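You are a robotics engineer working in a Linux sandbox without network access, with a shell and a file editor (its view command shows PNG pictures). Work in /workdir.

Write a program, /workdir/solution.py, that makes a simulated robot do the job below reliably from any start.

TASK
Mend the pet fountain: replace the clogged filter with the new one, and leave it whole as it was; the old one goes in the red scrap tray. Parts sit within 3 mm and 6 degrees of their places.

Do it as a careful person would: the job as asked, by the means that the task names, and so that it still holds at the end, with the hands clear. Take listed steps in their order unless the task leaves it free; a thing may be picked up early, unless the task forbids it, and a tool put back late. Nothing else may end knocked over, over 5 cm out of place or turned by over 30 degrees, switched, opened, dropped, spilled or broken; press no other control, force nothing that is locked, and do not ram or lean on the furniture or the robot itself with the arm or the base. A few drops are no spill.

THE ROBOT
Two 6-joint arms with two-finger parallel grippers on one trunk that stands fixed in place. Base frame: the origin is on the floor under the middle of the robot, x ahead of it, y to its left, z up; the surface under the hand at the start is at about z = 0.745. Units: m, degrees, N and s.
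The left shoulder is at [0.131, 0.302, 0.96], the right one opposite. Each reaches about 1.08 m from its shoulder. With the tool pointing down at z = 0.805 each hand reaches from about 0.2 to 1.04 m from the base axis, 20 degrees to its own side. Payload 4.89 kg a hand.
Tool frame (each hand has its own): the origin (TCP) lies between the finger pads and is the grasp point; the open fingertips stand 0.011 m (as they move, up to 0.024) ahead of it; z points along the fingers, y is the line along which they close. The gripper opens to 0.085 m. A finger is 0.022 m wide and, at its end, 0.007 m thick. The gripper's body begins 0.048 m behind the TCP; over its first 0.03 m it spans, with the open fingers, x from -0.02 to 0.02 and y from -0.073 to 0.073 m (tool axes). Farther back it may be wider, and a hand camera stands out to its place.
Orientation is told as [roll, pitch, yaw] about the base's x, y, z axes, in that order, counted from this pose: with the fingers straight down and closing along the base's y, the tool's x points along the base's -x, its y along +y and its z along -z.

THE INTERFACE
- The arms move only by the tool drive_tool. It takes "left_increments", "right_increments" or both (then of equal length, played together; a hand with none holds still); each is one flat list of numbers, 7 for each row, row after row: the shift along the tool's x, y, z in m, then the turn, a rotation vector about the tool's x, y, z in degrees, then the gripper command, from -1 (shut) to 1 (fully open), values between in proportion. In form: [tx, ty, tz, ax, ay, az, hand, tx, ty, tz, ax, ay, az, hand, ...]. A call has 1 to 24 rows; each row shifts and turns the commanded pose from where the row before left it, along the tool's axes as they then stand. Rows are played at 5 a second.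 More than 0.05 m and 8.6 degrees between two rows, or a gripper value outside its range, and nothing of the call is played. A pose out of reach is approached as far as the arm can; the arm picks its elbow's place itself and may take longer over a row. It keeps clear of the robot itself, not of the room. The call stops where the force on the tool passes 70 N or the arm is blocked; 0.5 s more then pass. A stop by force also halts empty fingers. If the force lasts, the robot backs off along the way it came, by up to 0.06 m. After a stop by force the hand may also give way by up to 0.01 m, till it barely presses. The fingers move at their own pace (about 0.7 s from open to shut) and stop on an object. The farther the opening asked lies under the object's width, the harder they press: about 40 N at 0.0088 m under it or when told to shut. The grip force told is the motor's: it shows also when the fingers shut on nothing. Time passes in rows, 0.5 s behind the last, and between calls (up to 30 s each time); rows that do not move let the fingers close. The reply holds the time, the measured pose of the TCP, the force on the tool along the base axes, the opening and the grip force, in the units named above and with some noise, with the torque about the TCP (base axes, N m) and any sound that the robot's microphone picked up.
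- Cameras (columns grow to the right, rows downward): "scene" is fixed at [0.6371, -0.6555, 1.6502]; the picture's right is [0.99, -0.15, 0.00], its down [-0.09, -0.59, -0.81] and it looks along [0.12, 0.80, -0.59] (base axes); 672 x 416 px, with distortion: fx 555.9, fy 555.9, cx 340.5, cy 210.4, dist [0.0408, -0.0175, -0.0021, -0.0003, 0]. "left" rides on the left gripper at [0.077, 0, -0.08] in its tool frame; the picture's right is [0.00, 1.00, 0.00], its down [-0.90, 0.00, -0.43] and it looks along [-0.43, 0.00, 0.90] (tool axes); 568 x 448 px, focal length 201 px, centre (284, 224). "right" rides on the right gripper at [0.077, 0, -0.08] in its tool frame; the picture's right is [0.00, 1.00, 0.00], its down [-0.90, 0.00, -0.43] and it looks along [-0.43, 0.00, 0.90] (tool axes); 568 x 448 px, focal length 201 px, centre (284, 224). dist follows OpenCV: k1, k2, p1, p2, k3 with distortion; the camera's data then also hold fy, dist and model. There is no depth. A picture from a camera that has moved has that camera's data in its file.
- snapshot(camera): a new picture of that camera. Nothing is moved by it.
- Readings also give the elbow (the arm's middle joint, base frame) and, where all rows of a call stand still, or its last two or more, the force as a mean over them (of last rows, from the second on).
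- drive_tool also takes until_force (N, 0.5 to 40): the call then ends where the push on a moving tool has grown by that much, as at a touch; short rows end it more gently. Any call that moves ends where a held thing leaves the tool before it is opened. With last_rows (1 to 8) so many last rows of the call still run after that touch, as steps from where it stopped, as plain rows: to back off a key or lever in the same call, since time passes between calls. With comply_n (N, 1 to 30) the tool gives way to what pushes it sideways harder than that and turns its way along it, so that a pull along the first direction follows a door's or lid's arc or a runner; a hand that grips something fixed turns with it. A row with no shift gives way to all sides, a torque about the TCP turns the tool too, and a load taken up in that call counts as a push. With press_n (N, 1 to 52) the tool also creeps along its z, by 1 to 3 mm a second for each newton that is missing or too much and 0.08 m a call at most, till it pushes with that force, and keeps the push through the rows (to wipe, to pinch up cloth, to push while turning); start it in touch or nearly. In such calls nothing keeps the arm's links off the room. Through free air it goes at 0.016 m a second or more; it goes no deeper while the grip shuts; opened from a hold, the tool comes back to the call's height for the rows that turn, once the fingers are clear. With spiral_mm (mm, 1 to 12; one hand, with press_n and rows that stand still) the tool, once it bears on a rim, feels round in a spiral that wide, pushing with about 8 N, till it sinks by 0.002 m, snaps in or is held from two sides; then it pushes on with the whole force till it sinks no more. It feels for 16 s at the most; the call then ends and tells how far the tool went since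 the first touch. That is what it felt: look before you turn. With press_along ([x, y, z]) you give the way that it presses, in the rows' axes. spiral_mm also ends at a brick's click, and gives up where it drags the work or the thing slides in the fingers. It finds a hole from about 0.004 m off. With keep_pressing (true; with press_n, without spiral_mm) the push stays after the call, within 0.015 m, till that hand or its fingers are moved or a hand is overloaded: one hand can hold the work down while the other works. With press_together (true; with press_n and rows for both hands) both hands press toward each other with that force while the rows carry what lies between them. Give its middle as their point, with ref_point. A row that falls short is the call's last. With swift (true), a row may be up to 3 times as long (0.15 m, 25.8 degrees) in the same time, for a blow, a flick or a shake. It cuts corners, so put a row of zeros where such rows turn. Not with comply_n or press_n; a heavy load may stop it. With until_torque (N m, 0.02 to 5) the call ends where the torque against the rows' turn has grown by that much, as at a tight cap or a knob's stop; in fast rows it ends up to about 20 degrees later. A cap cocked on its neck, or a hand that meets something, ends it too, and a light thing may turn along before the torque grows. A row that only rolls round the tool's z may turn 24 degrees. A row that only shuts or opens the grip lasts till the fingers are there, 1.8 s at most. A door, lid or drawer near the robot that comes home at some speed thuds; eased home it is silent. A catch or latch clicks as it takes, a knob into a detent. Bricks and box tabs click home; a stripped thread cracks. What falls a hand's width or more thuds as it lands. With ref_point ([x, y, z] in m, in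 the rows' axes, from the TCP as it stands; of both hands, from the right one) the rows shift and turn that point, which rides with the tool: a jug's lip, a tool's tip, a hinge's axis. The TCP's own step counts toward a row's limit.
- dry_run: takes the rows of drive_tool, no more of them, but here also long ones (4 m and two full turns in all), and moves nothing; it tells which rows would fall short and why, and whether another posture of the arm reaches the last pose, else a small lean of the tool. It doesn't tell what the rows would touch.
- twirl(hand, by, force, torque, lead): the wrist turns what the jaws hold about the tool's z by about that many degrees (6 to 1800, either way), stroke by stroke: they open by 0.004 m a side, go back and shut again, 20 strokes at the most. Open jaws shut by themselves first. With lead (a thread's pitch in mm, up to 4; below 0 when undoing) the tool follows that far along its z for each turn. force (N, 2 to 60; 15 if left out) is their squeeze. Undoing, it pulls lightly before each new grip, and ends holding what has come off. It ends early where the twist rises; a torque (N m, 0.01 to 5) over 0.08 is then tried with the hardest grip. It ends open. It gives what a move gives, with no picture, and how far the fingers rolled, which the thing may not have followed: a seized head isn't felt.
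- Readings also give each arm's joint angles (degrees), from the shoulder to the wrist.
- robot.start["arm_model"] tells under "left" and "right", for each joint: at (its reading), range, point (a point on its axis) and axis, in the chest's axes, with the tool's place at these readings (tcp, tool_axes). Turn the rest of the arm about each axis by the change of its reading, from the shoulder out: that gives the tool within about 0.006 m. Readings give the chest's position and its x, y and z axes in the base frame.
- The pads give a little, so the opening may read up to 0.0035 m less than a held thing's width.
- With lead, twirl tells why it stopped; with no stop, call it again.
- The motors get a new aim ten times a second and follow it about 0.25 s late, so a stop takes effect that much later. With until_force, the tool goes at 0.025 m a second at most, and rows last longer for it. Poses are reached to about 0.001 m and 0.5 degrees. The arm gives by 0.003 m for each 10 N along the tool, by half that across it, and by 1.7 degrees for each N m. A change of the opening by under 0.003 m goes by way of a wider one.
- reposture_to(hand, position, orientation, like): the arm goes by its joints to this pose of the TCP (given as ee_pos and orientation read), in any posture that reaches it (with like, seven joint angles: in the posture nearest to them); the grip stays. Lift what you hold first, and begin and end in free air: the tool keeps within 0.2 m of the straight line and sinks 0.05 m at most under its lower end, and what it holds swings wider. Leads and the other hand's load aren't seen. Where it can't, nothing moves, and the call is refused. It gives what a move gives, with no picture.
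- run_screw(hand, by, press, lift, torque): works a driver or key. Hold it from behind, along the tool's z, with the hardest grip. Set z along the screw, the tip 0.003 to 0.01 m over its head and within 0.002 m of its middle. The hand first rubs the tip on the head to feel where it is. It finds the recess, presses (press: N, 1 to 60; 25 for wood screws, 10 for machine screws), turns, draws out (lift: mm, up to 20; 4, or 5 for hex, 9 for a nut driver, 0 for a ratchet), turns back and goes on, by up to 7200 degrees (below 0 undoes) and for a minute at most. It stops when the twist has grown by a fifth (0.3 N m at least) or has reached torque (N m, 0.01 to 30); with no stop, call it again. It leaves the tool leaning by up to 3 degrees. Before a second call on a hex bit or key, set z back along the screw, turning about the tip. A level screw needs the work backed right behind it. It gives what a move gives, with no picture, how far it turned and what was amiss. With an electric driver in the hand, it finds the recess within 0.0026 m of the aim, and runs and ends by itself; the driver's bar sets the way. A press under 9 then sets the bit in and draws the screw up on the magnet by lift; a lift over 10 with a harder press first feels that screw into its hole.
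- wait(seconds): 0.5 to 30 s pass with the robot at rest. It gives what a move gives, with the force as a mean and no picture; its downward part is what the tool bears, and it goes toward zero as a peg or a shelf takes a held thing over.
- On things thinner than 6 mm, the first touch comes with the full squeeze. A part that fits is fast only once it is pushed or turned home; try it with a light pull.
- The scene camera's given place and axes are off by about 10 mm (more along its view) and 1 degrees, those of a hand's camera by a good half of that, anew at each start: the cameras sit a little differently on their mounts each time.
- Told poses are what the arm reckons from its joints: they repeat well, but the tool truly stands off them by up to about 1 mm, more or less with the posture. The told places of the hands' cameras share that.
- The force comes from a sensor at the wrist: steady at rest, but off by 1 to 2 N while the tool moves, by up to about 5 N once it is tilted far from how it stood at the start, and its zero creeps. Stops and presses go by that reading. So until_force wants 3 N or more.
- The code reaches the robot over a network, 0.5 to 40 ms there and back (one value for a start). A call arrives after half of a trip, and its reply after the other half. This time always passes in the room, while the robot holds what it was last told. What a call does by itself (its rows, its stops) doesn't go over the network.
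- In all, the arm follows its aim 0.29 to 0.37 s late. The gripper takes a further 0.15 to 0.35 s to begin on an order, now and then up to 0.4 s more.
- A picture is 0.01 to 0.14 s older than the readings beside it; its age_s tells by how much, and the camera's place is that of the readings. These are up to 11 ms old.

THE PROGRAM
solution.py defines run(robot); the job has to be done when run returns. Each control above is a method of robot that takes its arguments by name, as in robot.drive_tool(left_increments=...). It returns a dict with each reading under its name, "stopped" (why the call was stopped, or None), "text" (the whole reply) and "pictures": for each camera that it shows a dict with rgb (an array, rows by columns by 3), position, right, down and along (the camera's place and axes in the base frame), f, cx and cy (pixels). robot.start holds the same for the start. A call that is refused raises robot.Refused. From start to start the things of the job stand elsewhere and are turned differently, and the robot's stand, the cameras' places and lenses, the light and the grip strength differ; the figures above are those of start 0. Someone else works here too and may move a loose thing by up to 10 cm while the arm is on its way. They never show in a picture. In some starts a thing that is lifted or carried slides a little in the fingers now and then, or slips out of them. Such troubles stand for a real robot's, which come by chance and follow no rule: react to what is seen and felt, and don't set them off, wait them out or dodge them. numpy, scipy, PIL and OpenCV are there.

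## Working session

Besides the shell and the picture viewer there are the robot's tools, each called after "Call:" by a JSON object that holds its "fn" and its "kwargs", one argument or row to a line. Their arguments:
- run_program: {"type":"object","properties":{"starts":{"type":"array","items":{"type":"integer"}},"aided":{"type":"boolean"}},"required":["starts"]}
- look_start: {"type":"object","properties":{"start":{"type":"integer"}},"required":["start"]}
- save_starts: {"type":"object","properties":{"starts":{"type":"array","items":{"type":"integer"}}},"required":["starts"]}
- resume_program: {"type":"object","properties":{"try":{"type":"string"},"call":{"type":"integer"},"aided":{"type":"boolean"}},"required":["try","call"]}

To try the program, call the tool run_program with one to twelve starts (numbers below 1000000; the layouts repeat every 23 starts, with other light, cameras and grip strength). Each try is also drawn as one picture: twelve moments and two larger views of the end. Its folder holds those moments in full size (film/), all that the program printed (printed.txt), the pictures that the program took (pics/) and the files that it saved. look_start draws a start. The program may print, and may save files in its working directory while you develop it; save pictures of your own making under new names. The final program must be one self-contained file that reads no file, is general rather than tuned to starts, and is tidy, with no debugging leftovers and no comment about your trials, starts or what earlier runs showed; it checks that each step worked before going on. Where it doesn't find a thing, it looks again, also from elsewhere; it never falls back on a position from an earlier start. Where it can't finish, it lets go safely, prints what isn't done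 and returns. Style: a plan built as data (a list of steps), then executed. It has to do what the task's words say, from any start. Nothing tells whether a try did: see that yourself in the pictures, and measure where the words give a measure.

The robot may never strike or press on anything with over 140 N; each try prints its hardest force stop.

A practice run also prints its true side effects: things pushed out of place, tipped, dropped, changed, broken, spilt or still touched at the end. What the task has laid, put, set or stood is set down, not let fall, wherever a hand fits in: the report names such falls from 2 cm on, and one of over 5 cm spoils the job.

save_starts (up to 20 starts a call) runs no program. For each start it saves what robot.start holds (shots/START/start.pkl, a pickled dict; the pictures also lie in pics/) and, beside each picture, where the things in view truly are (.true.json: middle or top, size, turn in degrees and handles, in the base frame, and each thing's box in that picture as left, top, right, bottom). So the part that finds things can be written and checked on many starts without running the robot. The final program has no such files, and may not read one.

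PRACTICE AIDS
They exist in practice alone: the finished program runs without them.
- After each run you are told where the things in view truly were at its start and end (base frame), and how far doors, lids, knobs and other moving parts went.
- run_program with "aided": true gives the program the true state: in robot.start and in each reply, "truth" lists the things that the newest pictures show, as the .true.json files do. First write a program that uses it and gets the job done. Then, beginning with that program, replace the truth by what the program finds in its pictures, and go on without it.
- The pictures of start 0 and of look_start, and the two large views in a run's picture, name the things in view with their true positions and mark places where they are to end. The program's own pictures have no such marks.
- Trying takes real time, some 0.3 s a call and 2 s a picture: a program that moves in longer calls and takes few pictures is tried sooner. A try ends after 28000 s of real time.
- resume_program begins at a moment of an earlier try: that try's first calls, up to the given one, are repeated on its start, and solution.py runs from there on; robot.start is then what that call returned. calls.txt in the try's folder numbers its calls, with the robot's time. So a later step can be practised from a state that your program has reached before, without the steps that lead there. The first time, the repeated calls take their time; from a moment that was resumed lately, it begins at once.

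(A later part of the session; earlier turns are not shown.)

```bash
cd /workdir && cat src/g_job.py
```

```text
# ---------------------------------------------------------------- the job

RIGHT_REST = np.array([0.42, -0.42, 1.05])
# Places of the hand, and its azimuth, for a first look at the table.
LOOKOUTS = [((0.55, 0.12), 45), ((0.5, 0.35), 50), ((0.55, -0.05), 30)]
# Places of the hand over the board, in its frame, and its azimuth from the board's.
BOARD_OVERLOOK, LEAFLET_OVERLOOK = (-0.2, 0.1, 20), (-0.33, 0.3, 5)
# Azimuth from the usual one, tilt, distance, and where the target is in the picture.
CALIBRATION_SHOTS = [(0, 30, 0.4, 0, 0.3), (0, 50, 0.27, 0, 0), (0, 30, 0.2, 0, 0), (0, 10, 0.24, 0, 0),
                     (40, 25, 0.22, 0.1, 0), (70, 0, 0.24, 0.4, 0.1), (145, -20, 0.24, 0.3, 0),
                     (145, -8, 0.25, 0.1, -0.1)]
INSPECTION_SHOTS = [(0, 25, 0.19), (0, 10, 0.16, 0.7, -0.1), (0, 35, 0.16, 0, 0.55), (0, 10, 0.16, -0.7, -0.1)]
# Places on and round the board, in its frame, at which to look for a part.
STATIONS = [(-0.28, -0.03), (-0.08, 0.0), (-0.22, 0.22), (-0.42, -0.08), (0.08, 0.0), (-0.15, -0.12)]


class Mender:
    def __init__(self, robot):
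        self.robot = robot
        self.left, self.right = Arm(robot, "left"), Arm(robot, "right")
        self.mount, self.balance = np.zeros(6), 1.0
        self.table = self.leaflet_home = None
        self.part = None                # the part that the left hand took last,
        self.hold = np.zeros(3)         # its foot in the tool's frame,
        self.tilt = TILT                # and the hand's tilt that keeps it level
        self.unseen = []                # parts that haven't been seen to stand since they were touched

    # ------------------------------------------------------------ looking

    def snapshot(self):
        picture = self.robot.snapshot(camera="left")["pictures"]["left"]
        return View(picture, self.left.measured(), self.left.reading("width"), self.mount, self.balance)

    def look(self):
        """A view without the leaflet, which shows drawings of the parts, and without a held part."""
        view = self.snapshot()
        if self.left.holding:
            self.check_hold(view)
            view.hide(self.part.hull(self.held_foot(), 0.001))
        view.hide(self.table.leaflet.at(np.vstack(LEAFLET)))
        return view

    def held_foot(self):
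        tcp, axes = self.left.measured()
        return tcp + axes @ self.hold

    def check_hold(self, view):
        """See where the held part is now; it may slide in the fingers."""
        seen = sight(view, self.part, self.held_foot(), 0.015, 0.002)
        if seen:
            tcp, axes = self.left.measured()
            self.hold = axes.T @ (seen.place - tcp)

    def spot_bowl(self, view):
        """Follow the bowl; returns whether it was seen."""
        seen = sight(view, BOWL, self.table.bowl, 0.01, 0.0005) or sight(view, BOWL, self.table.bowl, 0.13, 0.0005)
        if seen:
            self.table.bowl = at_height(seen.place, self.table.bowl[2])
        return bool(seen)

    def overlook(self, along, back, turn):
        """A view of the board and the leaflet from above."""
        board = self.table.board
        self.travel(at_height(board.at([along, back, 0]), HIGH_Z), leaning(board.yaw + turn, 32))
        return self.snapshot()

    def spot_leaflet(self):
        for overlook in (LEAFLET_OVERLOOK, BOARD_OVERLOOK):
            view = self.overlook(*overlook)
            leaflet = find_leaflet([view], self.table.board)
            if leaflet:
                view.hide(leaflet.at(np.vstack(LEAFLET)))
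                self.table.leaflet = leaflet
                self.table.overviews.append(view)
                return leaflet
        raise Setback("the leaflet isn't to be seen")

    def peer(self, target, turn, tilt, distance, *aside):
        """A view of a target from about that side and distance, or None if the arm has no room."""
        pose = self.table.roomiest([camera_pose(target, turn + more, tilt, distance * farther, *aside)
                                    for farther in (1, 1.25, 1.5) for more in (0, 20, 40, 60)])
        if pose and self.way_to(*pose):
            self.travel(*pose)
            return self.look()

    def inspect(self, part, middle):
        """How a part lies near a place, seen from several sides; None if it isn't there."""
        shots = INSPECTION_SHOTS[:1] if part is DISC else INSPECTION_SHOTS
        views = [view for shot in shots if (view := self.peer(middle, *shot))]
        if len(views) < min(len(shots), 2):
            return None
        seen = fit_tilted_disc(views[0], middle, 0.03) if part is DISC else fit_fallen(views, part, middle)
        enough = 0.5 if part not in FILTERS else 0.3 if self.table.in_bowl(seen.place) else 0.4
        return seen if seen.quality > enough else None

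    def scan(self, view, part, middle):
        """The part if it is in its seat or round the middle of a view, else None."""
        table = self.table
        seen = sight(view, part, table.seat(part), 0.01, 0.003)
        if seen and seen.tilt() < 3 and table.seated(part, seen.place):
            return seen
        regions = [(middle, 0.25), (table.seat(DISC), 0.09)]
        if part is DISC:
            regions.append((middle + CAGE.height * UP, 0.25))
        standing = [seen for region in regions if (seen := sight(view, part, *region, 0.006))]
        guesses = sorted(standing, key=lambda seen: seen.quality)[-1:]
        for seen in guesses:
            ground = table.ground(seen.place)
            grounded = abs(seen.place[2] - ground[2]) < 0.007 and not table.in_bowl(ground)
            if part in FILTERS and grounded and seen.quality > 0.7:
                return Sighting(ground, seen.quality)
        if part in (*FILTERS, CAGE):        # their colours are easily mistaken
            for other in set(PARTS) - {part}:
                view.hide(other.hull(table.place_of(other), 0.01 if other is DISC else 0.002))
        for guess in guesses + fallen_guesses(view, part, middle):
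            if guess.quality > 0.25 and (seen := self.inspect(part, guess.middle(part))):
                return seen
        return None

    def search(self, part):
        """Look for a part over its last place, then from one station after another."""
        table = self.table
        places = [table.board.at([along, back, 0.01]) for along, back in STATIONS]
        if part in self.unseen:
            places.insert(0, table.ground(table.place_of(part)))
        for place in places:
            if view := self.peer(place, 0, TILT, 0.36):
                self.spot_bowl(view)
                view.free *= view.mask(table.corners(view))
                if seen := self.scan(view, part, place):
                    return seen
        raise Trouble(f"the {part.name} isn't to be found")

    def locate(self, part, tilt=TILT):
        """Hover over a part till it is seen at rest; returns its place and the hand's azimuth."""
        table = self.table
        for _ in range(8):
            guess, seen = table.place_of(part), None
            room, azimuth = table.grip_lean(part, guess, tilt)
            if room > 0:
                self.left.opening = min(part.waist + 0.022, WIDEST)
                self.travel(*part_grip(part, guess + HOVER * UP, azimuth, tilt))
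                view = self.look()
                if part not in table.loose:
                    self.spot_bowl(view)
                expected = table.place_of(part)
                seen = sight(view, part, expected, 0.02, 0.004) or sight(view, part, expected, 0.13, 0.004)
            if not seen:
                self.unseen = [part]
                self.recover()
            elif apart(foot := table.note(part, seen.place), guess) < 0.004:
                return foot, azimuth
        raise Setback(f"the {part.name} isn't at rest in a place with room for the hand")

    # ------------------------------------------------------------ moving

    def way_to(self, place, axes, low=CLEAR_Z):
        """The poses by which the left hand gets to this one, or None."""
        arm = self.left
        if apart(arm.place, place) < 0.015 and np.abs(arm.axes - axes).max() < 0.1:
            return [(place, axes)]
        return self.table.way((arm.place, arm.axes), (place, axes), low)

    def travel(self, place, axes, low=CLEAR_Z):
        """Take the left hand to a pose, over all that is on the way and at least so high."""
        arm, way = self.left, self.way_to(place, axes, low)
        if not way:
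            raise Setback("the left arm has no way to go")
        for pose in way:
            if np.linalg.norm(pose[0] - arm.place) > 0.003 or np.abs(pose[1] - arm.axes).max() > 0.02:
                arm.go(*pose)

    def carry(self, foot, azimuth=None, step=0.03, **guards):
        """Move the held part, level, to a place; returns whether a touch ended the move."""
        if azimuth is None:
            return self.left.go(foot - self.left.axes @ self.hold, None, step, **guards)
        axes = leaning(azimuth, self.tilt)
        return self.left.go(foot - axes @ self.hold, axes, step, **guards)

    def bring(self, place, azimuth):
        """Take the lifted part to a place, still higher than the post."""
        axes = leaning(azimuth, self.tilt)
        tcp = at_height(place, CARRY_Z + hanging(self.part)) - axes @ self.hold
        self.travel(tcp, axes, tcp[2] - 0.003)

    def lift(self):
        self.carry(at_height(self.left.place + self.left.axes @ self.hold, CARRY_Z + hanging(self.part)), step=0.015)

    def descend(self, part, place, axes):
        """Put the open fingers round a part."""
        if self.left.go(place, axes, step=0.005, until_force=6):
            self.left.go(self.left.place + 0.05 * UP)
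            self.unseen = [part]
            raise Setback(f"the fingers met something by the {part.name}")

    def grasp(self, part, foot, width):
        """Shut the fingers and check that they stop at the part's width."""
        arm = self.left
        tcp, axes = arm.measured()
        self.unseen = [part, CAGE] if part is DISC else [part]
        if abs(arm.open_to(width - 0.009) - width + 0.001) > 0.004 or arm.reading("finger_force") < 10:
            arm.open_to(width + 0.02)
            raise Setback(f"the fingers didn't shut on the {part.name}")
        self.part, self.hold, arm.holding = part, axes.T @ (foot - tcp) * [1, 0, 1], True
        self.tilt = lean_of(tcp, axes)[1]
        self.table.loose[part] = foot

    def pick(self, part, tilt=TILT):
        """Grip a part wherever it stands and lift it over the post's height."""
        table, arm = self.table, self.left
        if not arm.holding:
            foot, azimuth = self.locate(part, tilt)
            for height in (0.045, 0.0):
                pose = part_grip(part, foot + height * UP, azimuth, tilt)
                arm.go(*pose) if height else self.descend(part, *pose)
                seen = sight(self.look(), part, foot, 0.015, 0.003)
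                if not seen or apart(seen.place, foot) > 0.004:
                    raise Setback(f"the {part.name} has moved")
                foot = table.note(part, seen.place)
            self.grasp(part, foot, part.waist)
        self.lift()

    def lower(self, part):
        """Bring the held part down on a free spot; returns where it touched."""
        spot = self.table.free_spot(part)
        self.bring(spot, self.table.grip_lean(part, spot, self.tilt)[1])
        self.look()
        self.carry(spot + (hanging(part) + 0.05) * UP, step=0.02)
        if not self.carry(spot - 0.012 * UP, step=0.005, until_force=3):
            raise Setback(f"the {part.name} met no ground")
        return self.table.note(part, self.held_foot())

    def let_go(self, part):
        """Open, rise, and see that the part stands."""
        foot = self.table.note(part, self.held_foot())
        self.left.open_to(part.waist + 0.02)
        self.left.go(self.left.place + 0.08 * UP, step=0.02)
        seen = sight(self.look(), part, foot, 0.02, 0.004)
        if not seen or seen.tilt() > 4:
            raise Setback(f"the {part.name} doesn't stand where it was put")
        self.table.note(part, seen.place)
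        self.unseen = []

    def push_home(self, part):
        """Push the held part down, feeling for the post if it sticks; returns whether it came home."""
        arm, seat = self.left, self.table.seat(part)[2]
        forces = (15, 15, 22, 22, 22) if part is SPOUT else (8,) * 5
        for feeling, force in zip((False, True, False, True, False), forces):
            if feeling:
                arm.play([np.zeros(6)] * 2, press_n=force, spiral_mm=4, press_along=(-arm.axes[2]).tolist())
            else:
                arm.go(arm.place - (self.held_foot()[2] - seat + 0.011) * UP, step=0.005, until_force=force)
            if "snap" in arm.reply.get("heard", "") if part is SPOUT else self.held_foot()[2] < seat + 0.01:
                return True
        return False

    def slide_on(self, part):
        """Slide the held part down the post to its seat."""
        table, arm, over = self.table, self.left, CARRY_Z + hanging(part)
        azimuth = table.grip_lean(part, table.seat(part))[1]
        asides = [(part.radius + 0.05) * heading(azimuth + side) for side in (0, 40, -40)]
        for aside in asides if part is DISC else [0] + asides:      # from over the post the disc hides the bowl
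            self.bring(table.bowl - aside, azimuth)
            if self.spot_bowl(self.look()):
                break
        else:
            raise Setback("the bowl isn't to be seen")
        for _ in range(5):
            error = at_height(table.bowl, over) - self.held_foot()
            arm.go(arm.place + error, step=0.03)
            if np.linalg.norm(error[:2]) < 0.001:
                break
            view = self.look()
            if part is not DISC:
                self.spot_bowl(view)
        if not self.push_home(part):
            self.carry(at_height(self.held_foot(), over + part.height))
            self.lower(part)
            arm.open_to(part.waist + 0.02)
            raise Setback(f"the {part.name} didn't slide down the post")
        self.let_go(part)
        if part in table.loose:
            raise Setback(f"the {part.name} isn't in its seat")

    def move_out(self, part, seen):
        """Grip a part as it lies and set it down in the open, as upright as can be; returns its axis then."""
        arm = self.left
        self.table.loose[part] = seen.middle(part) - part.height / 2 * UP
        grip, (tcp, axes), width = self.table.righting(part, seen)
        arm.opening = width + 0.016
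        self.travel(grip[0] + 0.06 * UP, grip[1])
        self.descend(part, *grip)
        self.grasp(part, self.table.loose[part], width)
        try:
            self.travel(tcp + (hanging(part) + 0.03) * UP, axes, CLEAR_Z + 0.01 + 2 * hanging(part))
            arm.go(tcp - 0.004 * UP, step=0.004, until_force=3)
        except Setback:
            if not arm.holding:
                raise
            self.lower(part)
        self.table.loose[part] = self.table.ground(self.held_foot())
        arm.open_to(width + 0.025)
        arm.go(arm.place + 0.08 * UP, step=0.02)
        return axes @ grip[1].T @ seen.axis

    def stand_up(self, part):
        """Find a part that may have fallen or been moved, and see to it that it stands with room round it."""
        table, expected = self.table, np.zeros(3)
        for _ in range(6):
            seen = self.search(part)
            if abs(seen.axis[2]) < 0.3 and expected @ seen.axis < -0.5:
                seen = seen.reversed(part)
            if part is OLD_FILTER and table.in_tray(seen.middle(part)):
                table.loose[part] = seen.middle(part)
                return
            if seen.tilt() < (3 if part is DISC else 8):
                place = table.note(part, seen.place)
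                firm = place[2] == table.ground(place)[2] or part is DISC and table.cage_covered()
                if part not in table.loose or firm and table.grip_lean(part, place)[0] > 0.002:
                    return
            expected = self.move_out(part, seen)
        raise Trouble(f"the {part.name} won't stand")

    def recover(self):
        """Look after the parts that left the hand unseen."""
        table = self.table
        if self.unseen and not self.left.holding:
            if self.part is self.unseen[0] and self.left.slipped:
                table.loose[self.part], self.left.slipped = table.ground(self.held_foot()), False
            for part in list(self.unseen):
                hidden = table.cage_covered() or DISC not in table.loose and CAGE not in table.loose
                if part is not CAGE or not hidden:
                    self.stand_up(part)
            self.unseen = []

    def slide_leaflet(self, goal):
        """Take the leaflet by its near edge with the right hand and slide it along the table."""
        table, arm = self.table, self.right
        start = self.spot_leaflet()
        arm.opening = 0.05
        tcp, axes = leaflet_grip(start, 0.08)
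        arm.go(tcp + 0.05 * UP, axes)
        try:
            arm.go(tcp, axes)
            if apart(start.place, self.spot_leaflet().place) > 0.01:
                raise Setback("the leaflet has moved")
            if arm.go(*leaflet_grip(start), step=0.005, until_force=6) or not 0.001 < arm.open_to(0) < 0.01:
                raise Setback("the fingers missed the leaflet's edge")
            arm.holding, self.leaflet_home = True, self.leaflet_home or start
            for share in (1 / 3, 2 / 3, 1):
                if arm.go(*leaflet_grip(start.toward(goal, share)), step=0.005, turn=2, until_force=20):
                    raise Setback("the leaflet caught on something")
        finally:
            arm.open_to(0.05)
            arm.go(arm.place - 0.08 * arm.axes[:, 2], step=0.02)
            arm.go(arm.place + 0.05 * UP)
            arm.go(RIGHT_REST, posture(0, 0, 0))
        now = self.spot_leaflet()
        if apart(now.place, goal.place) > 0.025 or abs(now.yaw - goal.yaw) > 8:
            raise Setback("the leaflet didn't follow the hand")

    # ------------------------------------------------------------ the steps

    def first_look(self):
        """Find the things on the table roughly, with the camera as it is told."""
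        self.right.go(RIGHT_REST)
        self.left.go(at_height(self.left.place, HIGH_Z))
        for place, azimuth in LOOKOUTS:
            self.left.go(np.array([*place, HIGH_Z]), leaning(azimuth, 35))
            view = self.snapshot()
            board = find_board([view])
            leaflet = board and find_leaflet([view], board)
            if not leaflet:
                continue
            balance = grey_balance(view, board)
            view.rgb *= balance
            self.balance = self.balance * balance
            view.hide(leaflet.at(np.vstack(LEAFLET)))
            bowl, tray = find_fountain(view, board), find_tray([view], board)
            if bowl is not None and tray:
                return Table(board, table_depth([view], board), leaflet, bowl, tray)
        raise Trouble("the fountain, its board, the tray and the leaflet aren't all to be found")

    def survey(self):
        self.table = table = self.first_look()
        views = [view for shot in CALIBRATION_SHOTS if (view := self.peer(table.bowl + 0.085 * UP, *shot))]
        calibration = fit_mount(views, table.bowl)
        if calibration is None:
            raise Setback("the camera couldn't be calibrated")
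        self.mount, table.bowl = calibration[0], calibration[1] - DISC.seat * UP
        views = [self.overlook(*BOARD_OVERLOOK), self.overlook(*LEAFLET_OVERLOOK)]
        table.board = find_board(views) or table.board
        table.leaflet = find_leaflet(views, table.board) or table.leaflet
        for view in views:
            view.hide(table.leaflet.at(np.vstack(LEAFLET)))
        table.tray = find_tray(views, table.board) or table.tray
        table.depth, table.overviews = table_depth(views, table.board), views

    def clear_way(self):
        if self.leaflet_home or self.table.scrap_lean()[0] < 0.02:
            self.slide_leaflet(self.table.leaflet_siding())

    def take_off(self, part):
        if self.left.holding or part not in self.table.loose:
            self.pick(part)
            self.lower(part)
            self.let_go(part)

    def scrap(self, part):
        table = self.table
        if not self.left.holding and table.in_tray(table.place_of(part)):
            return
        self.pick(part, table.scrap_lean()[2])
        self.bring(table.way_to_tray()[0], table.best_lean(part, table.way_to_tray()[:1], [self.tilt])[1])
        table.tray = find_tray([self.look()], table.board) or table.tray
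        half_way, over, floor = table.way_to_tray()
        room, azimuth, _ = table.best_lean(part, [half_way, over, floor], [self.tilt])
        if room <= 0:
            raise Trouble("the arm can't get to the tray")
        self.carry(over, azimuth)
        tray = find_tray([self.look()], table.board)
        if not tray or apart(tray.place, table.tray.place) > 0.016:
            raise Setback("the tray has moved")
        if not self.carry(floor - 0.01 * UP, step=0.004, until_force=3) or self.held_foot()[2] > floor[2] + 0.006:
            raise Setback(f"the {part.name} didn't reach the tray's floor")
        foot = table.note(part, self.held_foot())
        self.left.open_to(part.waist + 0.01)
        self.left.go(self.left.place - 0.05 * self.left.axes[:, 2] + 0.02 * UP, step=0.015)
        seen = sight(self.look(), part, foot, 0.03, 0.003)
        self.carry(half_way + 0.02 * UP)
        if not (seen and table.in_tray(seen.place)):
            raise Setback(f"the {part.name} isn't seen in the tray")
        self.unseen = []

    def fit(self, part):
        if part is DISC:
            self.fit_cage()
        if part in self.table.loose or part is SPOUT:      # it counts as home only once it was heard to snap
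            self.pick(part)
            self.slide_on(part)

    def fit_cage(self):
        """The cage may stand under the disc; if it clings to that, both go on together."""
        table = self.table
        if CAGE not in table.loose:
            return
        if self.part is DISC and self.left.holding or table.cage_covered() or DISC not in table.loose:
            self.pick(DISC)
            if table.raised(self.lower(DISC)):
                self.lift()
                self.slide_on(DISC)
            else:
                self.let_go(DISC)
        if DISC in table.loose:
            self.fit(CAGE)
        if CAGE in table.loose:
            self.unseen = [CAGE]
            raise Setback("the cage isn't under the disc")

    def put_leaflet_back(self):
        if self.leaflet_home:
            self.slide_leaflet(self.leaflet_home)
            self.leaflet_home = None
        else:
            self.overlook(*BOARD_OVERLOOK)

    def withdraw(self):
        """Set down what is held, put the leaflet back if it has room, and clear the hands."""
        table, arm = self.table, self.left
        with suppress(Trouble, Setback):
            if arm.holding:
                self.lift()
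                self.lower(self.part)
        if arm.holding:
            arm.go(at_height(arm.place, TABLE_Z), step=0.005, until_force=3)
            arm.open_to(arm.opening + 0.03)
        arm.go(at_height(arm.place, max(arm.place[2], CLEAR_Z)))
        if self.leaflet_home and all(table.off_board(place) < 0 for place in table.loose.values()):
            self.put_leaflet_back()


PLAN = [
    ("survey the table and calibrate the camera", Mender.survey),
    ("slide the leaflet out of the arm's way", Mender.clear_way),
    ("find the new filter", Mender.stand_up, NEW_FILTER),
    ("take off the spout", Mender.take_off, SPOUT),
    ("take off the dome", Mender.take_off, DOME),
    ("take off the disc", Mender.take_off, DISC),
    ("take off the cage", Mender.take_off, CAGE),
    ("lay the clogged filter in the scrap tray", Mender.scrap, OLD_FILTER),
    ("fit the new filter", Mender.fit, NEW_FILTER),
    ("fit the cage", Mender.fit_cage),
    ("fit the disc", Mender.fit, DISC),
    ("fit the dome", Mender.fit, DOME),
    ("push the spout home", Mender.fit, SPOUT),
    ("put the leaflet back", Mender.put_leaflet_back),
]
TRIES = 6


def carry_out(mender, words, action, *arguments):
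    """Do one step; after a setback, first look after what may have fallen, then do it again."""
    for _ in range(TRIES):
        try:
            mender.recover()
            return action(mender, *arguments)
        except Setback as setback:
            print(f"Again: {words}, as {setback}.")
    raise Trouble(f"{TRIES} tries have failed")


def run(robot):
    mender = Mender(robot)
    for number, step in enumerate(PLAN):
        try:
            carry_out(mender, *step)
        except Exception as trouble:
            print(f"Stopped, as {trouble}. Not done: " + "; ".join(words for words, *_ in PLAN[number:]) + ".")
            try:
                mender.withdraw()
            except (Trouble, Setback, robot.Refused) as trouble:
                print(f"Couldn't tidy up, as {trouble}.")
            return
    print("The fountain is whole, with the new filter; the clogged one lies in the scrap tray.")
```

Call:
{"fn": "run_program", "kwargs": {
  "starts": [123,124,125,126,127,128,129,130,131,132,133,134]
}}

```text
start 123: the program ran to its end; ended at 295 s after 201 calls; force stops 0; side effects: none; picture: runs/034_start123/film.png
truly, at the start (base frame, m): new filter middle [0.789, -0.129, 0.764], turned 132.0 degrees; drinking disc middle [0.919, 0.198, 0.815], turned 45.0 degrees; blue fountain dome middle [0.919, 0.198, 0.837], turned 45.0 degrees; yellow spout middle [0.919, 0.198, 0.86], turned 45.0 degrees; pet scrap top [1.121, 0.378, 0.759], turned 45.0 degrees
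truly, at the end (base frame, m): drinking disc middle [0.918, 0.198, 0.815], turned 57.0 degrees; blue fountain dome middle [0.917, 0.197, 0.837], turned 46.0 degrees; yellow spout middle [0.918, 0.197, 0.86], turned 34.0 degrees; clogged filter middle [1.105, 0.366, 0.768], turned 45.0 degrees; pet scrap top [1.12, 0.379, 0.759], turned 45.0 degrees
The fountain is whole, with the new filter; the clogged one lies in the scrap tray.

start 124: the program ran to its end; ended at 344 s after 238 calls; force stops 0; side effects: none; picture: runs/034_start124/film.png
truly, at the start (base frame, m): new filter middle [0.766, 0.021, 0.764], turned 34.0 degrees; drinking disc middle [0.884, 0.233, 0.815], turned 45.0 degrees; blue fountain dome middle [0.884, 0.233, 0.837], turned 45.0 degrees; yellow spout middle [0.884, 0.233, 0.86], turned 45.0 degrees; pet scrap top [1.085, 0.414, 0.759], turned 45.0 degrees; pet fountain leaflet middle [0.703, 0.497, 0.878], turned 29.0 degrees
truly, at the end (base frame, m): drinking disc middle [0.884, 0.234, 0.815], turned 44.0 degrees; blue fountain dome middle [0.884, 0.233, 0.837], turned 44.0 degrees; yellow spout middle [0.884, 0.233, 0.86], turned 42.0 degrees; clogged filter middle [1.07, 0.4, 0.768], turned 50.0 degrees; pet scrap top [1.085, 0.414, 0.759], turned 45.0 degrees
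The fountain is whole, with the new filter; the clogged one lies in the scrap tray.

start 125: the program ran to its end; ended at 305 s after 203 calls; force stops 0; side effects: none; picture: runs/034_start125/film.png
truly, at the start (base frame, m): new filter middle [0.829, -0.027, 0.764], turned -26.0 degrees; drinking disc middle [0.884, 0.233, 0.815], turned 45.0 degrees; blue fountain dome middle [0.884, 0.233, 0.837], turned 45.0 degrees; yellow spout middle [0.884, 0.233, 0.86], turned 45.0 degrees; pet scrap top [1.085, 0.414, 0.759], turned 45.0 degrees
truly, at the end (base frame, m): drinking disc middle [0.884, 0.233, 0.815], turned 54.0 degrees; blue fountain dome middle [0.883, 0.233, 0.837], turned 45.0 degrees; yellow spout middle [0.883, 0.233, 0.86], turned 45.0 degrees; clogged filter middle [1.07, 0.401, 0.768], turned 50.0 degrees; pet scrap top [1.085, 0.415, 0.759], turned 45.0 degrees
The fountain is whole, with the new filter; the clogged one lies in the scrap tray.

start 126: the program ran to its end; ended at 350 s after 231 calls; force stops 0; side effects: none; picture: runs/034_start126/film.png
truly, at the start (base frame, m): new filter middle [0.667, 0.021, 0.764], turned 55.0 degrees; drinking disc middle [0.884, 0.233, 0.815], turned 45.0 degrees; blue fountain dome middle [0.884, 0.233, 0.837], turned 45.0 degrees; yellow spout middle [0.884, 0.233, 0.86], turned 45.0 degrees; pet scrap top [1.085, 0.414, 0.759], turned 45.0 degrees
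truly, at the end (base frame, m): drinking disc middle [0.884, 0.234, 0.815], turned 39.0 degrees; blue fountain dome middle [0.884, 0.233, 0.837], turned 44.0 degrees; yellow spout middle [0.884, 0.233, 0.86], turned 45.0 degrees; clogged filter middle [1.069, 0.398, 0.768], turned 48.0 degrees; pet scrap top [1.085, 0.414, 0.759], turned 45.0 degrees
The fountain is whole, with the new filter; the clogged one lies in the scrap tray.

start 127: the program ran to its end; ended at 334 s after 227 calls; force stops 0; side effects: none; picture: runs/034_start127/film.png
truly, at the start (base frame, m): new filter middle [0.728, -0.066, 0.764], turned -82.0 degrees; drinking disc middle [0.884, 0.233, 0.815], turned 45.0 degrees; blue fountain dome middle [0.884, 0.233, 0.837], turned 45.0 degrees; yellow spout middle [0.884, 0.233, 0.86], turned 45.0 degrees; pet scrap top [1.085, 0.414, 0.759], turned 45.0 degrees
truly, at the end (base frame, m): drinking disc middle [0.884, 0.234, 0.815], turned 45.0 degrees; blue fountain dome middle [0.884, 0.233, 0.837], turned 45.0 degrees; yellow spout middle [0.884, 0.233, 0.86], turned 48.0 degrees; clogged filter middle [1.07, 0.4, 0.768], turned 50.0 degrees; pet scrap top [1.085, 0.414, 0.759], turned 45.0 degrees
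The fountain is whole, with the new filter; the clogged one lies in the scrap tray.

start 128: the program ran to its end; ended at 338 s after 231 calls; force stops 0; side effects: none; picture: runs/034_start128/film.png
truly, at the start (base frame, m): new filter middle [0.709, 0.123, 0.764], turned -22.0 degrees; drinking disc middle [0.884, 0.234, 0.815], turned 45.0 degrees; blue fountain dome middle [0.884, 0.234, 0.837], turned 45.0 degrees; yellow spout middle [0.884, 0.234, 0.86], turned 45.0 degrees; pet scrap top [1.085, 0.414, 0.759], turned 45.0 degrees
truly, at the end (base frame, m): drinking disc middle [0.884, 0.234, 0.815], turned 45.0 degrees; blue fountain dome middle [0.884, 0.233, 0.837], turned 45.0 degrees; yellow spout middle [0.884, 0.233, 0.86], turned 45.0 degrees; clogged filter middle [1.069, 0.4, 0.768], turned 50.0 degrees; pet scrap top [1.084, 0.415, 0.759], turned 45.0 degrees
The fountain is whole, with the new filter; the clogged one lies in the scrap tray.

start 129: the program ran to its end; ended at 323 s after 215 calls; force stops 0; side effects: none; picture: runs/034_start129/film.png
truly, at the start (base frame, m): new filter middle [0.815, -0.025, 0.764], turned -122.0 degrees; drinking disc middle [0.919, 0.198, 0.815], turned 45.0 degrees; blue fountain dome middle [0.919, 0.198, 0.837], turned 45.0 degrees; yellow spout middle [0.919, 0.198, 0.86], turned 45.0 degrees; pet scrap top [1.121, 0.378, 0.759], turned 45.0 degrees
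truly, at the end (base frame, m): drinking disc middle [0.918, 0.197, 0.815], turned 58.0 degrees; blue fountain dome middle [0.919, 0.197, 0.837], turned 45.0 degrees; yellow spout middle [0.919, 0.197, 0.86], turned 44.0 degrees; clogged filter middle [1.101, 0.363, 0.768], turned 34.0 degrees; pet scrap top [1.119, 0.379, 0.759], turned 44.0 degrees
Again: lay the clogged filter in the scrap tray, as it slipped out of the fingers.
The fountain is whole, with the new filter; the clogged one lies in the scrap tray.

start 130: the program ran to its end; ended at 302 s after 203 calls; force stops 0; side effects: none; picture: runs/034_start130/film.png
truly, at the start (base frame, m): new filter middle [0.825, -0.023, 0.764], turned 101.0 degrees; drinking disc middle [0.884, 0.233, 0.815], turned 45.0 degrees; blue fountain dome middle [0.884, 0.233, 0.837], turned 45.0 degrees; yellow spout middle [0.884, 0.233, 0.86], turned 45.0 degrees; pet scrap top [1.085, 0.414, 0.759], turned 45.0 degrees
truly, at the end (base frame, m): drinking disc middle [0.884, 0.234, 0.815], turned 39.0 degrees; blue fountain dome middle [0.883, 0.235, 0.837], turned 44.0 degrees; yellow spout middle [0.883, 0.234, 0.86], turned 44.0 degrees; clogged filter middle [1.073, 0.4, 0.768], turned 50.0 degrees; pet scrap top [1.085, 0.414, 0.759], turned 45.0 degrees
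The fountain is whole, with the new filter; the clogged one lies in the scrap tray.

start 131: the program ran to its end; ended at 295 s after 199 calls; force stops 0; side effects: none; picture: runs/034_start131/film.png
truly, at the start (base frame, m): new filter middle [0.641, -0.026, 0.754], turned -72.0 degrees; drinking disc middle [0.884, 0.234, 0.815], turned 45.0 degrees; blue fountain dome middle [0.884, 0.234, 0.837], turned 45.0 degrees; yellow spout middle [0.884, 0.234, 0.86], turned 45.0 degrees; pet scrap top [1.085, 0.414, 0.759], turned 45.0 degrees
truly, at the end (base frame, m): drinking disc middle [0.884, 0.234, 0.815], turned 45.0 degrees; blue fountain dome middle [0.884, 0.234, 0.837], turned 45.0 degrees; yellow spout middle [0.884, 0.234, 0.86], turned 46.0 degrees; clogged filter middle [1.069, 0.4, 0.768], turned 51.0 degrees; pet scrap top [1.084, 0.415, 0.759], turned 45.0 degrees
The fountain is whole, with the new filter; the clogged one lies in the scrap tray.

start 132: the program ran to its end; ended at 351 s after 238 calls; force stops 0; side effects: none; picture: runs/034_start132/film.png
truly, at the start (base frame, m): new filter middle [0.762, 0.039, 0.764], turned -144.0 degrees; drinking disc middle [0.884, 0.234, 0.815], turned 45.0 degrees; blue fountain dome middle [0.884, 0.234, 0.837], turned 45.0 degrees; yellow spout middle [0.884, 0.234, 0.86], turned 45.0 degrees; pet scrap top [1.085, 0.414, 0.759], turned 45.0 degrees; pet fountain leaflet middle [0.68, 0.468, 0.878], turned 57.0 degrees
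truly, at the end (base frame, m): drinking disc middle [0.884, 0.234, 0.815], turned 44.0 degrees; blue fountain dome middle [0.884, 0.234, 0.837], turned 45.0 degrees; yellow spout middle [0.883, 0.234, 0.86], turned 45.0 degrees; clogged filter middle [1.069, 0.4, 0.768], turned 50.0 degrees; pet scrap top [1.085, 0.414, 0.759], turned 45.0 degrees
The fountain is whole, with the new filter; the clogged one lies in the scrap tray.

start 133: the program ran to its end; ended at 337 s after 228 calls; force stops 0; side effects: none; picture: runs/034_start133/film.png
truly, at the start (base frame, m): new filter middle [0.671, 0.091, 0.764], turned -131.0 degrees; drinking disc middle [0.884, 0.233, 0.815], turned 45.0 degrees; blue fountain dome middle [0.884, 0.233, 0.837], turned 45.0 degrees; yellow spout middle [0.884, 0.233, 0.86], turned 45.0 degrees; pet scrap top [1.085, 0.414, 0.759], turned 45.0 degrees; pet fountain leaflet middle [0.692, 0.452, 0.878], turned 49.0 degrees
truly, at the end (base frame, m): drinking disc middle [0.884, 0.234, 0.815], turned 43.0 degrees; blue fountain dome middle [0.884, 0.233, 0.837], turned 42.0 degrees; yellow spout middle [0.884, 0.233, 0.86], turned 43.0 degrees; clogged filter middle [1.07, 0.4, 0.768], turned 50.0 degrees; pet scrap top [1.085, 0.414, 0.759], turned 45.0 degrees
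The fountain is whole, with the new filter; the clogged one lies in the scrap tray.

start 134: the program ran to its end; ended at 290 s after 206 calls; force stops 0; side effects: none; picture: runs/034_start134/film.png
truly, at the start (base frame, m): new filter middle [0.636, 0.09, 0.764], turned 40.0 degrees; drinking disc middle [0.849, 0.339, 0.815], turned 45.0 degrees; blue fountain dome middle [0.849, 0.339, 0.837], turned 45.0 degrees; yellow spout middle [0.849, 0.339, 0.86], turned 45.0 degrees; pet scrap top [1.05, 0.52, 0.759], turned 45.0 degrees; pet fountain leaflet middle [0.671, 0.566, 0.878], turned 34.0 degrees
truly, at the end (base frame, m): drinking disc middle [0.849, 0.34, 0.815], turned 45.0 degrees; blue fountain dome middle [0.848, 0.339, 0.837], turned 93.0 degrees; yellow spout middle [0.848, 0.339, 0.86], turned 45.0 degrees; clogged filter middle [1.033, 0.506, 0.768], turned 50.0 degrees; pet scrap top [1.049, 0.521, 0.759], turned 45.0 degrees
Again: fit the dome, as the dome has moved.
The fountain is whole, with the new filter; the clogged one lies in the scrap tray.
```

```bash
cd /workdir && ls runs | tail -14 && cat src/a_head.py && cat src/f_room.py
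```

```text
033_start123
033_start94
034_start123
034_start124
034_start125
034_start126
034_start127
034_start128
034_start129
034_start130
034_start131
034_start132
034_start133
034_start134
"""Replace the clogged filter of the pet fountain.

The left hand does the repair and sees with its own camera, which it first calibrates on the
fountain. The right hand slides the leaflet stand out of the left arm's way and back again.
Lengths are in metres and angles in degrees. The place of a round part is the middle of its foot.
"""
from contextlib import suppress
from copy import copy
from dataclasses import dataclass
from functools import cache

import cv2
import numpy as np
from scipy.optimize import least_squares, minimize
from scipy.spatial.transform import Rotation

UP = np.array([0.0, 0.0, 1.0])
FLAT = np.array([1.0, 1.0, 0.0])
TABLE_Z, BOARD_Z, TRAY_FLOOR_Z = 0.745, 0.755, 0.759
WIDEST = 0.085
CAMERA = np.array([0.077, 0.0, -0.08])


class Trouble(Exception):
    """The job can't be finished."""


class Setback(Exception):
    """A step went wrong in a way that another try may mend."""


# ---------------------------------------------------------------- geometry

def heading(angle):
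    angle = np.radians(angle)
    return np.stack([np.cos(angle), np.sin(angle), 0.0 * angle], -1)


def bearing(vector):
    return float(np.degrees(np.arctan2(vector[1], vector[0])))


def apart(a, b):
    """The distance of two places as seen from above."""
    return np.linalg.norm((np.asarray(a) - b)[..., :2], axis=-1)


def at_height(place, z):
    return place * FLAT + z * UP


def turned(vector):
    """The matrix of a rotation vector in radians."""
    return Rotation.from_rotvec(vector).as_matrix()


def climb(worth, start, steps):
    """The nearest peak of a function, and its height."""
    simplex = np.vstack([start, start + np.diag(steps)])
    result = minimize(lambda x: -worth(x), start, method="Nelder-Mead", options={"initial_simplex": simplex})
    return result.x, -float(result.fun)


def posture(roll, pitch, yaw):
    """The tool's axes, as columns, for an orientation as the robot tells it."""
    turn = Rotation.from_euler("xyz", [roll, pitch, yaw], degrees=True)
    return turn.as_matrix() @ np.diag([-1.0, 1.0, -1.0])


def leaning(azimuth, tilt):
    """Fingers down and tilted toward an azimuth, with the camera on the upper side."""
    return posture(0, tilt, azimuth - 180)


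def fingertip(opening):
    """How far the fingertips stand ahead of the TCP; their links swing forward as they shut."""
    return np.sqrt(0.0571 ** 2 - (opening / 2 - 0.0049) ** 2) - 0.032


@cache
def gripper_blocks(opening):
    """The corners of convex blocks that cover the gripper, in the tool's frame."""
    y, z = opening / 2, fingertip(opening)
    pad = [(y, z), (y + 0.007, z), (y + 0.011, z - 0.04), (y, z - 0.04)]
    outer = [(y + 0.004, z - 0.038), (y + 0.016, z - 0.038), (y + 0.032, z - 0.05),
             (y + 0.032, z - 0.062), (0.05, -0.08), (0.02, -0.08)]
    inner = [(y + 0.001, z - 0.042), (y + 0.014, z - 0.042), (y + 0.014, z - 0.05),
             (0.022, -0.08), (0.006, -0.08)]
    palm = [(0.0, -0.052), (0.03, -0.052), (0.03, -0.08), (0.0, -0.08)]
    return [np.array([(front * x, side * b, c) for b, c in corners for front in (1, -1)])
            for x, corners in ((0.011, pad), (0.0135, outer), (0.0195, inner), (0.021, palm))
            for side in (1, -1)]


# ---------------------------------------------------------------- grips, and room for them

TILT = 30       # lets the post pass the palm, and puts the camera straight over a held part
HOVER = 0.11
HIGH_Z, CLEAR_Z = 1.2, 0.915


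def hanging(part):
    """How far below a part something may hang: the cage may cling to the disc."""
    return CAGE.height if part is DISC else 0.0


def part_grip(part, foot, azimuth, tilt=TILT):
    """The left tool's pose for holding a part that stands there."""
    tip, sin, cos = fingertip(part.waist - 0.002), np.sin(np.radians(tilt)), np.cos(np.radians(tilt))
    back, up = tip * sin - np.copysign(0.011 * cos - 0.002, sin), part.bite + tip * cos + 0.011 * abs(sin)
    return foot - back * heading(azimuth) + up * UP, leaning(azimuth, tilt)


def lowest(tcp, axes, opening):
    """The height of the gripper's lowest corner."""
    return tcp[2] + (np.vstack(gripper_blocks(opening)) @ axes[2]).min()


def fallen_grips(part, seen, shift):
    """Grips with a level closing line on a part that lies anyhow: pose, width, tilt, the part's lean, and doubt."""
    middle, axis = seen.middle(part), np.array(seen.axis)
    for azimuth in bearing(axis) + np.arange(0, 360, 10):
        skew = abs(axis @ heading(azimuth + 90))
        lean = np.degrees(np.arctan2(-axis @ heading(azimuth), axis[2])) if skew < 0.2 else None
        for tilt in range(-45, 71, 5):
            axes = leaning(azimuth, tilt)
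            if part is DISC:
                if skew > 0.05 or abs(tilt - lean) > 32:
                    continue
                width, point, doubt = part.waist, middle + 0.009 * axis, skew
            elif skew < 0.2:
                width, point, doubt = part.waist, middle, skew
            elif skew > 0.97 and part is not DOME:
                width, point, doubt = part.height, middle - (part.radius - 0.012) * axes[:, 2], 0
            else:       # the part will turn as the fingers shut
                width, point, doubt = round(part.depth(skew) + part.depth(-skew), 3), middle, 1 + skew
            tcp = point + shift - (fingertip(width) - 0.007) * axes[:, 2]
            short = middle[2] - part.depth(axis[2]) + 0.002 - lowest(tcp, axes, width)
            if short < 0.008:
                yield (tcp + max(short, 0) * UP, axes), width, tilt, lean, doubt


def leaflet_grip(leaflet, back=0.0):
    """The right tool's pose for holding the leaflet's near edge, or so far short of that."""
    low, far, _, high = leaflet.at(LEAFLET[0])
    along, rising = (far - low) / np.linalg.norm(far - low), (high - low) / np.linalg.norm(high - low)
    sin, cos = np.sin(np.radians(33)), np.cos(np.radians(33))
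    x, z = -sin * along - cos * rising, cos * along - sin * rising
    return low + 0.12 * rising + 0.026 * along - (0.024 + back) * z, np.stack([x, np.cross(z, x), z], 1)


def usual_azimuth(place):
    """The azimuth toward which the left hand leans most easily at a place."""
    return bearing(place - SHOULDERS["left"]) + 35


def camera_pose(target, turn, tilt, distance, right=0.0, up=0.0):
    """The left tool's pose for seeing a target so far to the right and up in the picture."""
    axes = leaning(usual_azimuth(target) + turn, tilt)
    sight_line = axes @ (np.array([-0.43, right, 0.9]) + up * np.array([0.9, 0, 0.43]))
    return target - distance * sight_line - axes @ CAMERA, axes


def outside(*gaps):
    """The distance from a body, given those from its sides."""
    return np.linalg.norm(np.maximum(gaps, 0), axis=0)


@cache
def gripper_skin(opening):
    """Points all over the gripper, in the tool's frame."""
    points = [np.linspace(block[:, None], block, 4)[:2].reshape(-1, 3) for block in gripper_blocks(opening)]
    return np.unique(np.vstack(points), axis=0)


class Table:
    """What is known of the things on the table."""

    def __init__(self, board, depth, leaflet, bowl, tray):
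        self.board, self.depth, self.leaflet, self.bowl, self.tray = board, depth, leaflet, bowl, tray
        self.loose = {}         # the parts that are off the post, with their places
        self.overviews = []

    def seat(self, part):
        return self.bowl + part.seat * UP

    def off_board(self, places):
        """How far places are beyond the board's edge; below zero on the board."""
        return (np.abs(self.board.local(places)) - BOARD[0][2])[..., :2].max(-1)

    def ground(self, place):
        return at_height(place, BOARD_Z if self.off_board(place) < 0 else TABLE_Z)

    def in_bowl(self, place):
        return apart(place, self.bowl) < BOWL.radius and DISC in self.loose

    def in_tray(self, place):
        return (np.abs(self.tray.local(place)) < [0.05, 0.04, 0.045]).all()

    def place_of(self, part):
        return self.loose.get(part, self.seat(part))

    def seated(self, part, place):
        return apart(place, self.bowl) < 0.004 and -0.007 < place[2] - self.seat(part)[2] < 0.005

    def raised(self, place):
        """Whether a place is as high over the ground as the cage's top."""
        return abs(place[2] - self.ground(place)[2] - CAGE.height) < 0.005

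    def cage_covered(self):
        return DISC in self.loose and self.raised(self.loose[DISC])

    def note(self, part, seen):
        """Record where a part is seen, with its height put right if it is near a known one."""
        if self.seated(part, seen):
            self.loose.pop(part, None)
            if part is DISC and seen[2] > self.seat(part)[2] - 0.0022:      # without the cage it sits lower
                self.loose.pop(CAGE, None)
            return at_height(seen, self.seat(part)[2])
        ground = self.ground(seen)
        if part is DISC and self.raised(seen):
            self.loose[CAGE], seen = ground, ground + CAGE.height * UP
        self.loose[part] = ground if abs(ground[2] - seen[2]) < 0.004 and not self.in_bowl(seen) else seen
        return self.loose[part]

    def gaps(self, points, part=None, over_post=False):
        """How far each point is from everything but the ground and this part."""
        x, y, z = self.leaflet.local(points).T
        face = 0.5 * z - 0.866 * (y + 0.097)
        gaps = [outside(np.abs(x) - 0.21, np.maximum(face, outside(z - 0.265, y - 0.096)))]
        x, y, z = self.board.local(points).T
        gaps += [outside(-0.25 - x, self.depth - y), outside(-0.31 - x, self.depth + 0.03 - y)]
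        gaps.append(np.where(points[:, 2] < BOARD_Z + 0.0005, np.maximum(self.off_board(points), 0), 1))
        radius, z = apart(points, self.bowl), points[:, 2] - BOARD_Z
        gaps.append(outside(np.abs(radius - 0.083) - 0.004, z - BOWL.height))
        if not over_post:
            gaps += [outside(radius - 0.008, z - POST_HEIGHT - 0.005), outside(radius - 0.024, z - OLD_FILTER.seat)]
            gaps += [outside(radius - other.waist / 2, z - other.seat - other.height)
                     for other in (*FILTERS, CAGE, DOME, SPOUT) if other not in self.loose and other is not part]
        gaps += [outside(apart(points, place) - other.radius, points[:, 2] - place[2] - other.height)
                 for other, place in self.loose.items() if other is not part]
        if part is not OLD_FILTER:
            gaps.append(outside(*(np.abs(self.tray.local(points)) - TRAY[0][2]).T))
        return np.min(gaps, 0)

    def room(self, side, tcp, axes, skin, part=None):
        """The least gap that an arm leaves, with more weight for its gripper; below zero if out of reach."""
        centres, radii, spare = arm_shape(side, tcp, axes)
        over_post = part is not None and apart(tcp, self.bowl) < 0.02
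        gaps = self.gaps(np.vstack([centres, tcp + skin @ axes.T]), part, over_post)
        arm = np.minimum(gaps[:len(radii)], centres[:, 2] - BOARD_Z) - radii
        return min(arm.min(), 2.5 * gaps[len(radii):].min(initial=1), 4 * spare)

    def roomiest(self, poses):
        """The first of these poses of the open left hand that has ample room, else the best, or None."""
        rooms = [min(0.02, *(self.room("left", at_height(tcp, z), axes, gripper_skin(WIDEST))
                             for z in (tcp[2], max(tcp[2], CLEAR_Z)))) for tcp, axes in poses]
        return poses[int(np.argmax(rooms))] if max(rooms) > 0.005 else None

    def way(self, start, end, low):
        """Poses that take the left hand over everything, at least so high; None if there is no room."""
        def room(way):
            poses = [pose for leg in zip([start] + way, way + [end]) for pose in way_between(*leg, 8)]
            rooms = [self.room("left", *pose, gripper_skin(WIDEST)) if pose[0][2] > low - 0.001
                     else 4 * arm_shape("left", *pose)[2] for pose in poses[:-1]]
            return min(*rooms, 0.015)

        def at_least(z):
            return [(at_height(tcp, max(tcp[2], z)), axes) for tcp, axes in (start, end)]

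        def level(z):
            return [(at_height(tcp, z), axes) for tcp, axes in (start, end)]

        ways = [at_least(z) for z in (low, 1.05, HIGH_Z)] + [level(z) for z in (1.1, 1.0, low)]
        for z in (low + 0.03, 1.1):
            turns = [drawn_in(*start, z), drawn_in(*end, z)]
            ways += [[first, *turns, last] for first, last in (at_least(low), level(low))]
        best = next((way for way in ways if room(way) >= 0.015), None) or max(ways, key=room)
        return best + [end] if room(best) > -0.015 else None

    def best_lean(self, part, feet, tilts=(TILT,)):
        """The most room that the left arm can have with the part at all these places, and its lean."""
        skin, usual = gripper_skin(part.waist + 0.022), usual_azimuth(feet[0])
        options = []
        for tilt in tilts:
            for azimuth in usual + np.r_[-21:15:3, 15:150:10]:
                room = min(self.room("left", *part_grip(part, foot, azimuth, tilt), skin, part) for foot in feet)
                oddness = abs(azimuth - usual) + 4 * abs(tilt - TILT)
                options.append((min(room, 0.03) - oddness * 3e-5, room, azimuth, tilt))
        return max(options)[1:]

    def grip_lean(self, part, foot, tilt=TILT):
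        """The room and azimuth for gripping a part at a place and for lifting it."""
        top = at_height(foot, max(foot[2] + HOVER, CARRY_Z + hanging(part)))
        return self.best_lean(part, np.linspace(foot, top, 3), [tilt])[:2]

    def top(self, views):
        """A grid of places, and how far each is inside the table's top as these views show it."""
        grid = self.board.at(square(np.zeros(3), 0.7, 0.01))
        wood = sum((view.sample(woodness(view.rgb), grid) - 0.5) * view.sees(grid) for view in views)
        regions = cv2.connectedComponents(np.uint8((wood > 0) | (self.off_board(grid) < 0.02)), connectivity=4)[1]
        firm = regions == regions[len(grid) // 2, len(grid) // 2]
        return grid, 0.01 * cv2.distanceTransform(np.uint8(firm), cv2.DIST_L2, 5)

    def corners(self, view):
        """The corners of the table's top, as far as they are known with this view."""
        grid, inland = self.top(self.overviews + [view])
        places = grid[inland > 0]
        return places[cv2.convexHull(np.float32(places[:, :2]), returnPoints=False)[:, 0]]

    def free_spot(self, part, righting=False):
        """A level place for a part, on the board's near half or on the table round that."""
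        grid, inland = self.top(self.overviews)
        off_board, base = self.off_board(grid), min(part.radius, 0.035)
        level = (off_board < -base - 0.008) | (off_board > part.radius + 0.02)
        near = (self.board.local(grid)[..., 0] < 0) & (apart(grid, self.bowl) > BOWL.radius)
        fit = level & near & (inland > base + 0.025)
        spots = at_height(grid[fit], BOARD_Z + 0.002)
        gaps = self.gaps(spots, part) - part.radius
        if part is not DISC and DISC not in self.loose:        # keep the best spot for the widest part
            gaps = np.minimum(gaps, apart(spots, self.free_spot(DISC)) - DISC.radius - part.radius + 0.005)
        worth = np.minimum(gaps, 0.05) + 0.15 * np.minimum(inland[fit] - part.radius, 0.08)
        if righting and part is DISC:       # it may lean on a part that it hides
            worth += 0.5 * np.minimum(apart(spots, self.loose[DISC]), 0.2)
        worth -= 0.1 * apart(spots, TURNING_PLACE) if righting else 0.03 * apart(spots, self.bowl)
        options = []
        for index in np.argsort(-worth):
            spot = self.ground(spots[index])
            if gaps[index] > 0.004 and all(apart(spot, other) > 0.02 for _, other in options):
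                room, azimuth = self.grip_lean(part, spot)
                if room > 0.02 and azimuth < usual_azimuth(spot) + 60:
                    return spot
                options.append((min(room, 0.02), spot))
        if not options:
            raise Trouble(f"there is no room to set the {part.name} down")
        return max(options, key=lambda option: option[0])[1]

    def righting(self, part, seen):
        """Poses for gripping a fallen part and for setting it down as upright as can be, and its width."""
        def room(pose, width):
            skin = gripper_skin(width + 0.016)
            return min(self.room("left", pose[0] + rise * UP, pose[1], skin, part) for rise in (0, 0.05, 0.16))

        def set_down(grip, width, tilt, rise):
            hold = grip[1].T @ (seen.middle(part) - grip[0])
            poses = [(spot + part.depth(rise) * UP - axes @ hold, axes)
                     for axes in (leaning(usual_azimuth(spot) + turn, tilt) for turn in range(-15, 320, 15))]
            short = max(spot[2] + 0.002 - lowest(*poses[0], width), 0)
            poses = [(tcp + short * UP, axes) for tcp, axes in poses]
            pose = max(poses, key=lambda pose: min(room(pose, width), 0.015))
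            return pose if short < 0.012 and room(pose, width) > 0.004 else None

        spot, middle, shifts = self.free_spot(part, righting=True), seen.middle(part), [0.0]
        if self.in_bowl(middle):        # the hand fits in only near the post, and not deep
            higher = (part.height / 2 - 0.001) * round(seen.axis[2]) ** 2
            shifts.append(0.006 * unit(FLAT * (self.bowl - middle)) + higher * UP)
        steepest = np.degrees(np.arctan2(part.radius, part.height / 2)) - 6
        options = []
        for pose, width, tilt, lean, doubt in (grip for shift in shifts for grip in fallen_grips(part, seen, shift)):
            if (spare := min(room(pose, width), 0.015)) <= 0:
                continue
            outcomes = [(8, tilt, seen.axis[2])]        # a rank, the hand's last tilt and the rise of the part's axis
            if lean is not None:
                outcomes += [(rank, tilt + (side * goal - lean + 180) % 360 - 180, np.cos(np.radians(goal)))
                             for rank, goal in enumerate((0, 20, 40, steepest, 90)) for side in (1, -1)
                             if goal < max(abs(lean) - 10, 1)]
            for rank, final, rise in outcomes:
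                cost = rank + 4 * doubt - 100 * spare + ((tilt - 15) ** 2 + (final - 15) ** 2) / 5000
                options.append((cost, pose, width, final, rise))
        tried = set()
        for _, pose, width, final, rise in sorted(options, key=lambda option: option[0]):
            if -45 <= final <= 81 and (key := (round(final / 3), rise)) not in tried:
                tried.add(key)
                if down := set_down(pose, width, final, rise):
                    return pose, down, width
        raise Trouble(f"the hand can't get at the {part.name}")

    def way_to_tray(self):
        """The places of the clogged filter from over the post to the tray's floor."""
        along = self.tray.axes()[:, 0]
        goal = self.tray.place - 0.02 * along * np.sign(along @ (self.tray.place - self.bowl))
        return [at_height(self.bowl + 0.42 * (goal - self.bowl), CARRY_Z),
                at_height(goal, TRAY_FLOOR_Z + 0.04), at_height(goal, TRAY_FLOOR_Z)]

    def scrap_lean(self):
        """The room and lean for taking the clogged filter from its seat to the tray."""
        return self.best_lean(OLD_FILTER, [self.seat(OLD_FILTER)] + self.way_to_tray(), range(TILT, 46, 3))

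    def leaflet_siding(self):
        """Where the leaflet leaves the left arm its way to the tray, within the right arm's reach."""
        def worth(leaflet):
            trial = Table(self.board, self.depth, leaflet, self.bowl, self.tray)
            return min(trial.scrap_lean()[0], trial.room("right", *leaflet_grip(leaflet), np.empty((0, 3))), 0.03)

        places = [self.board.at([along, self.depth - 0.135, 0]) for along in (0.05, 0.1, 0.125, 0.15, 0.17)]
        return max((Frame(place, self.board.yaw) for place in places), key=worth)
```

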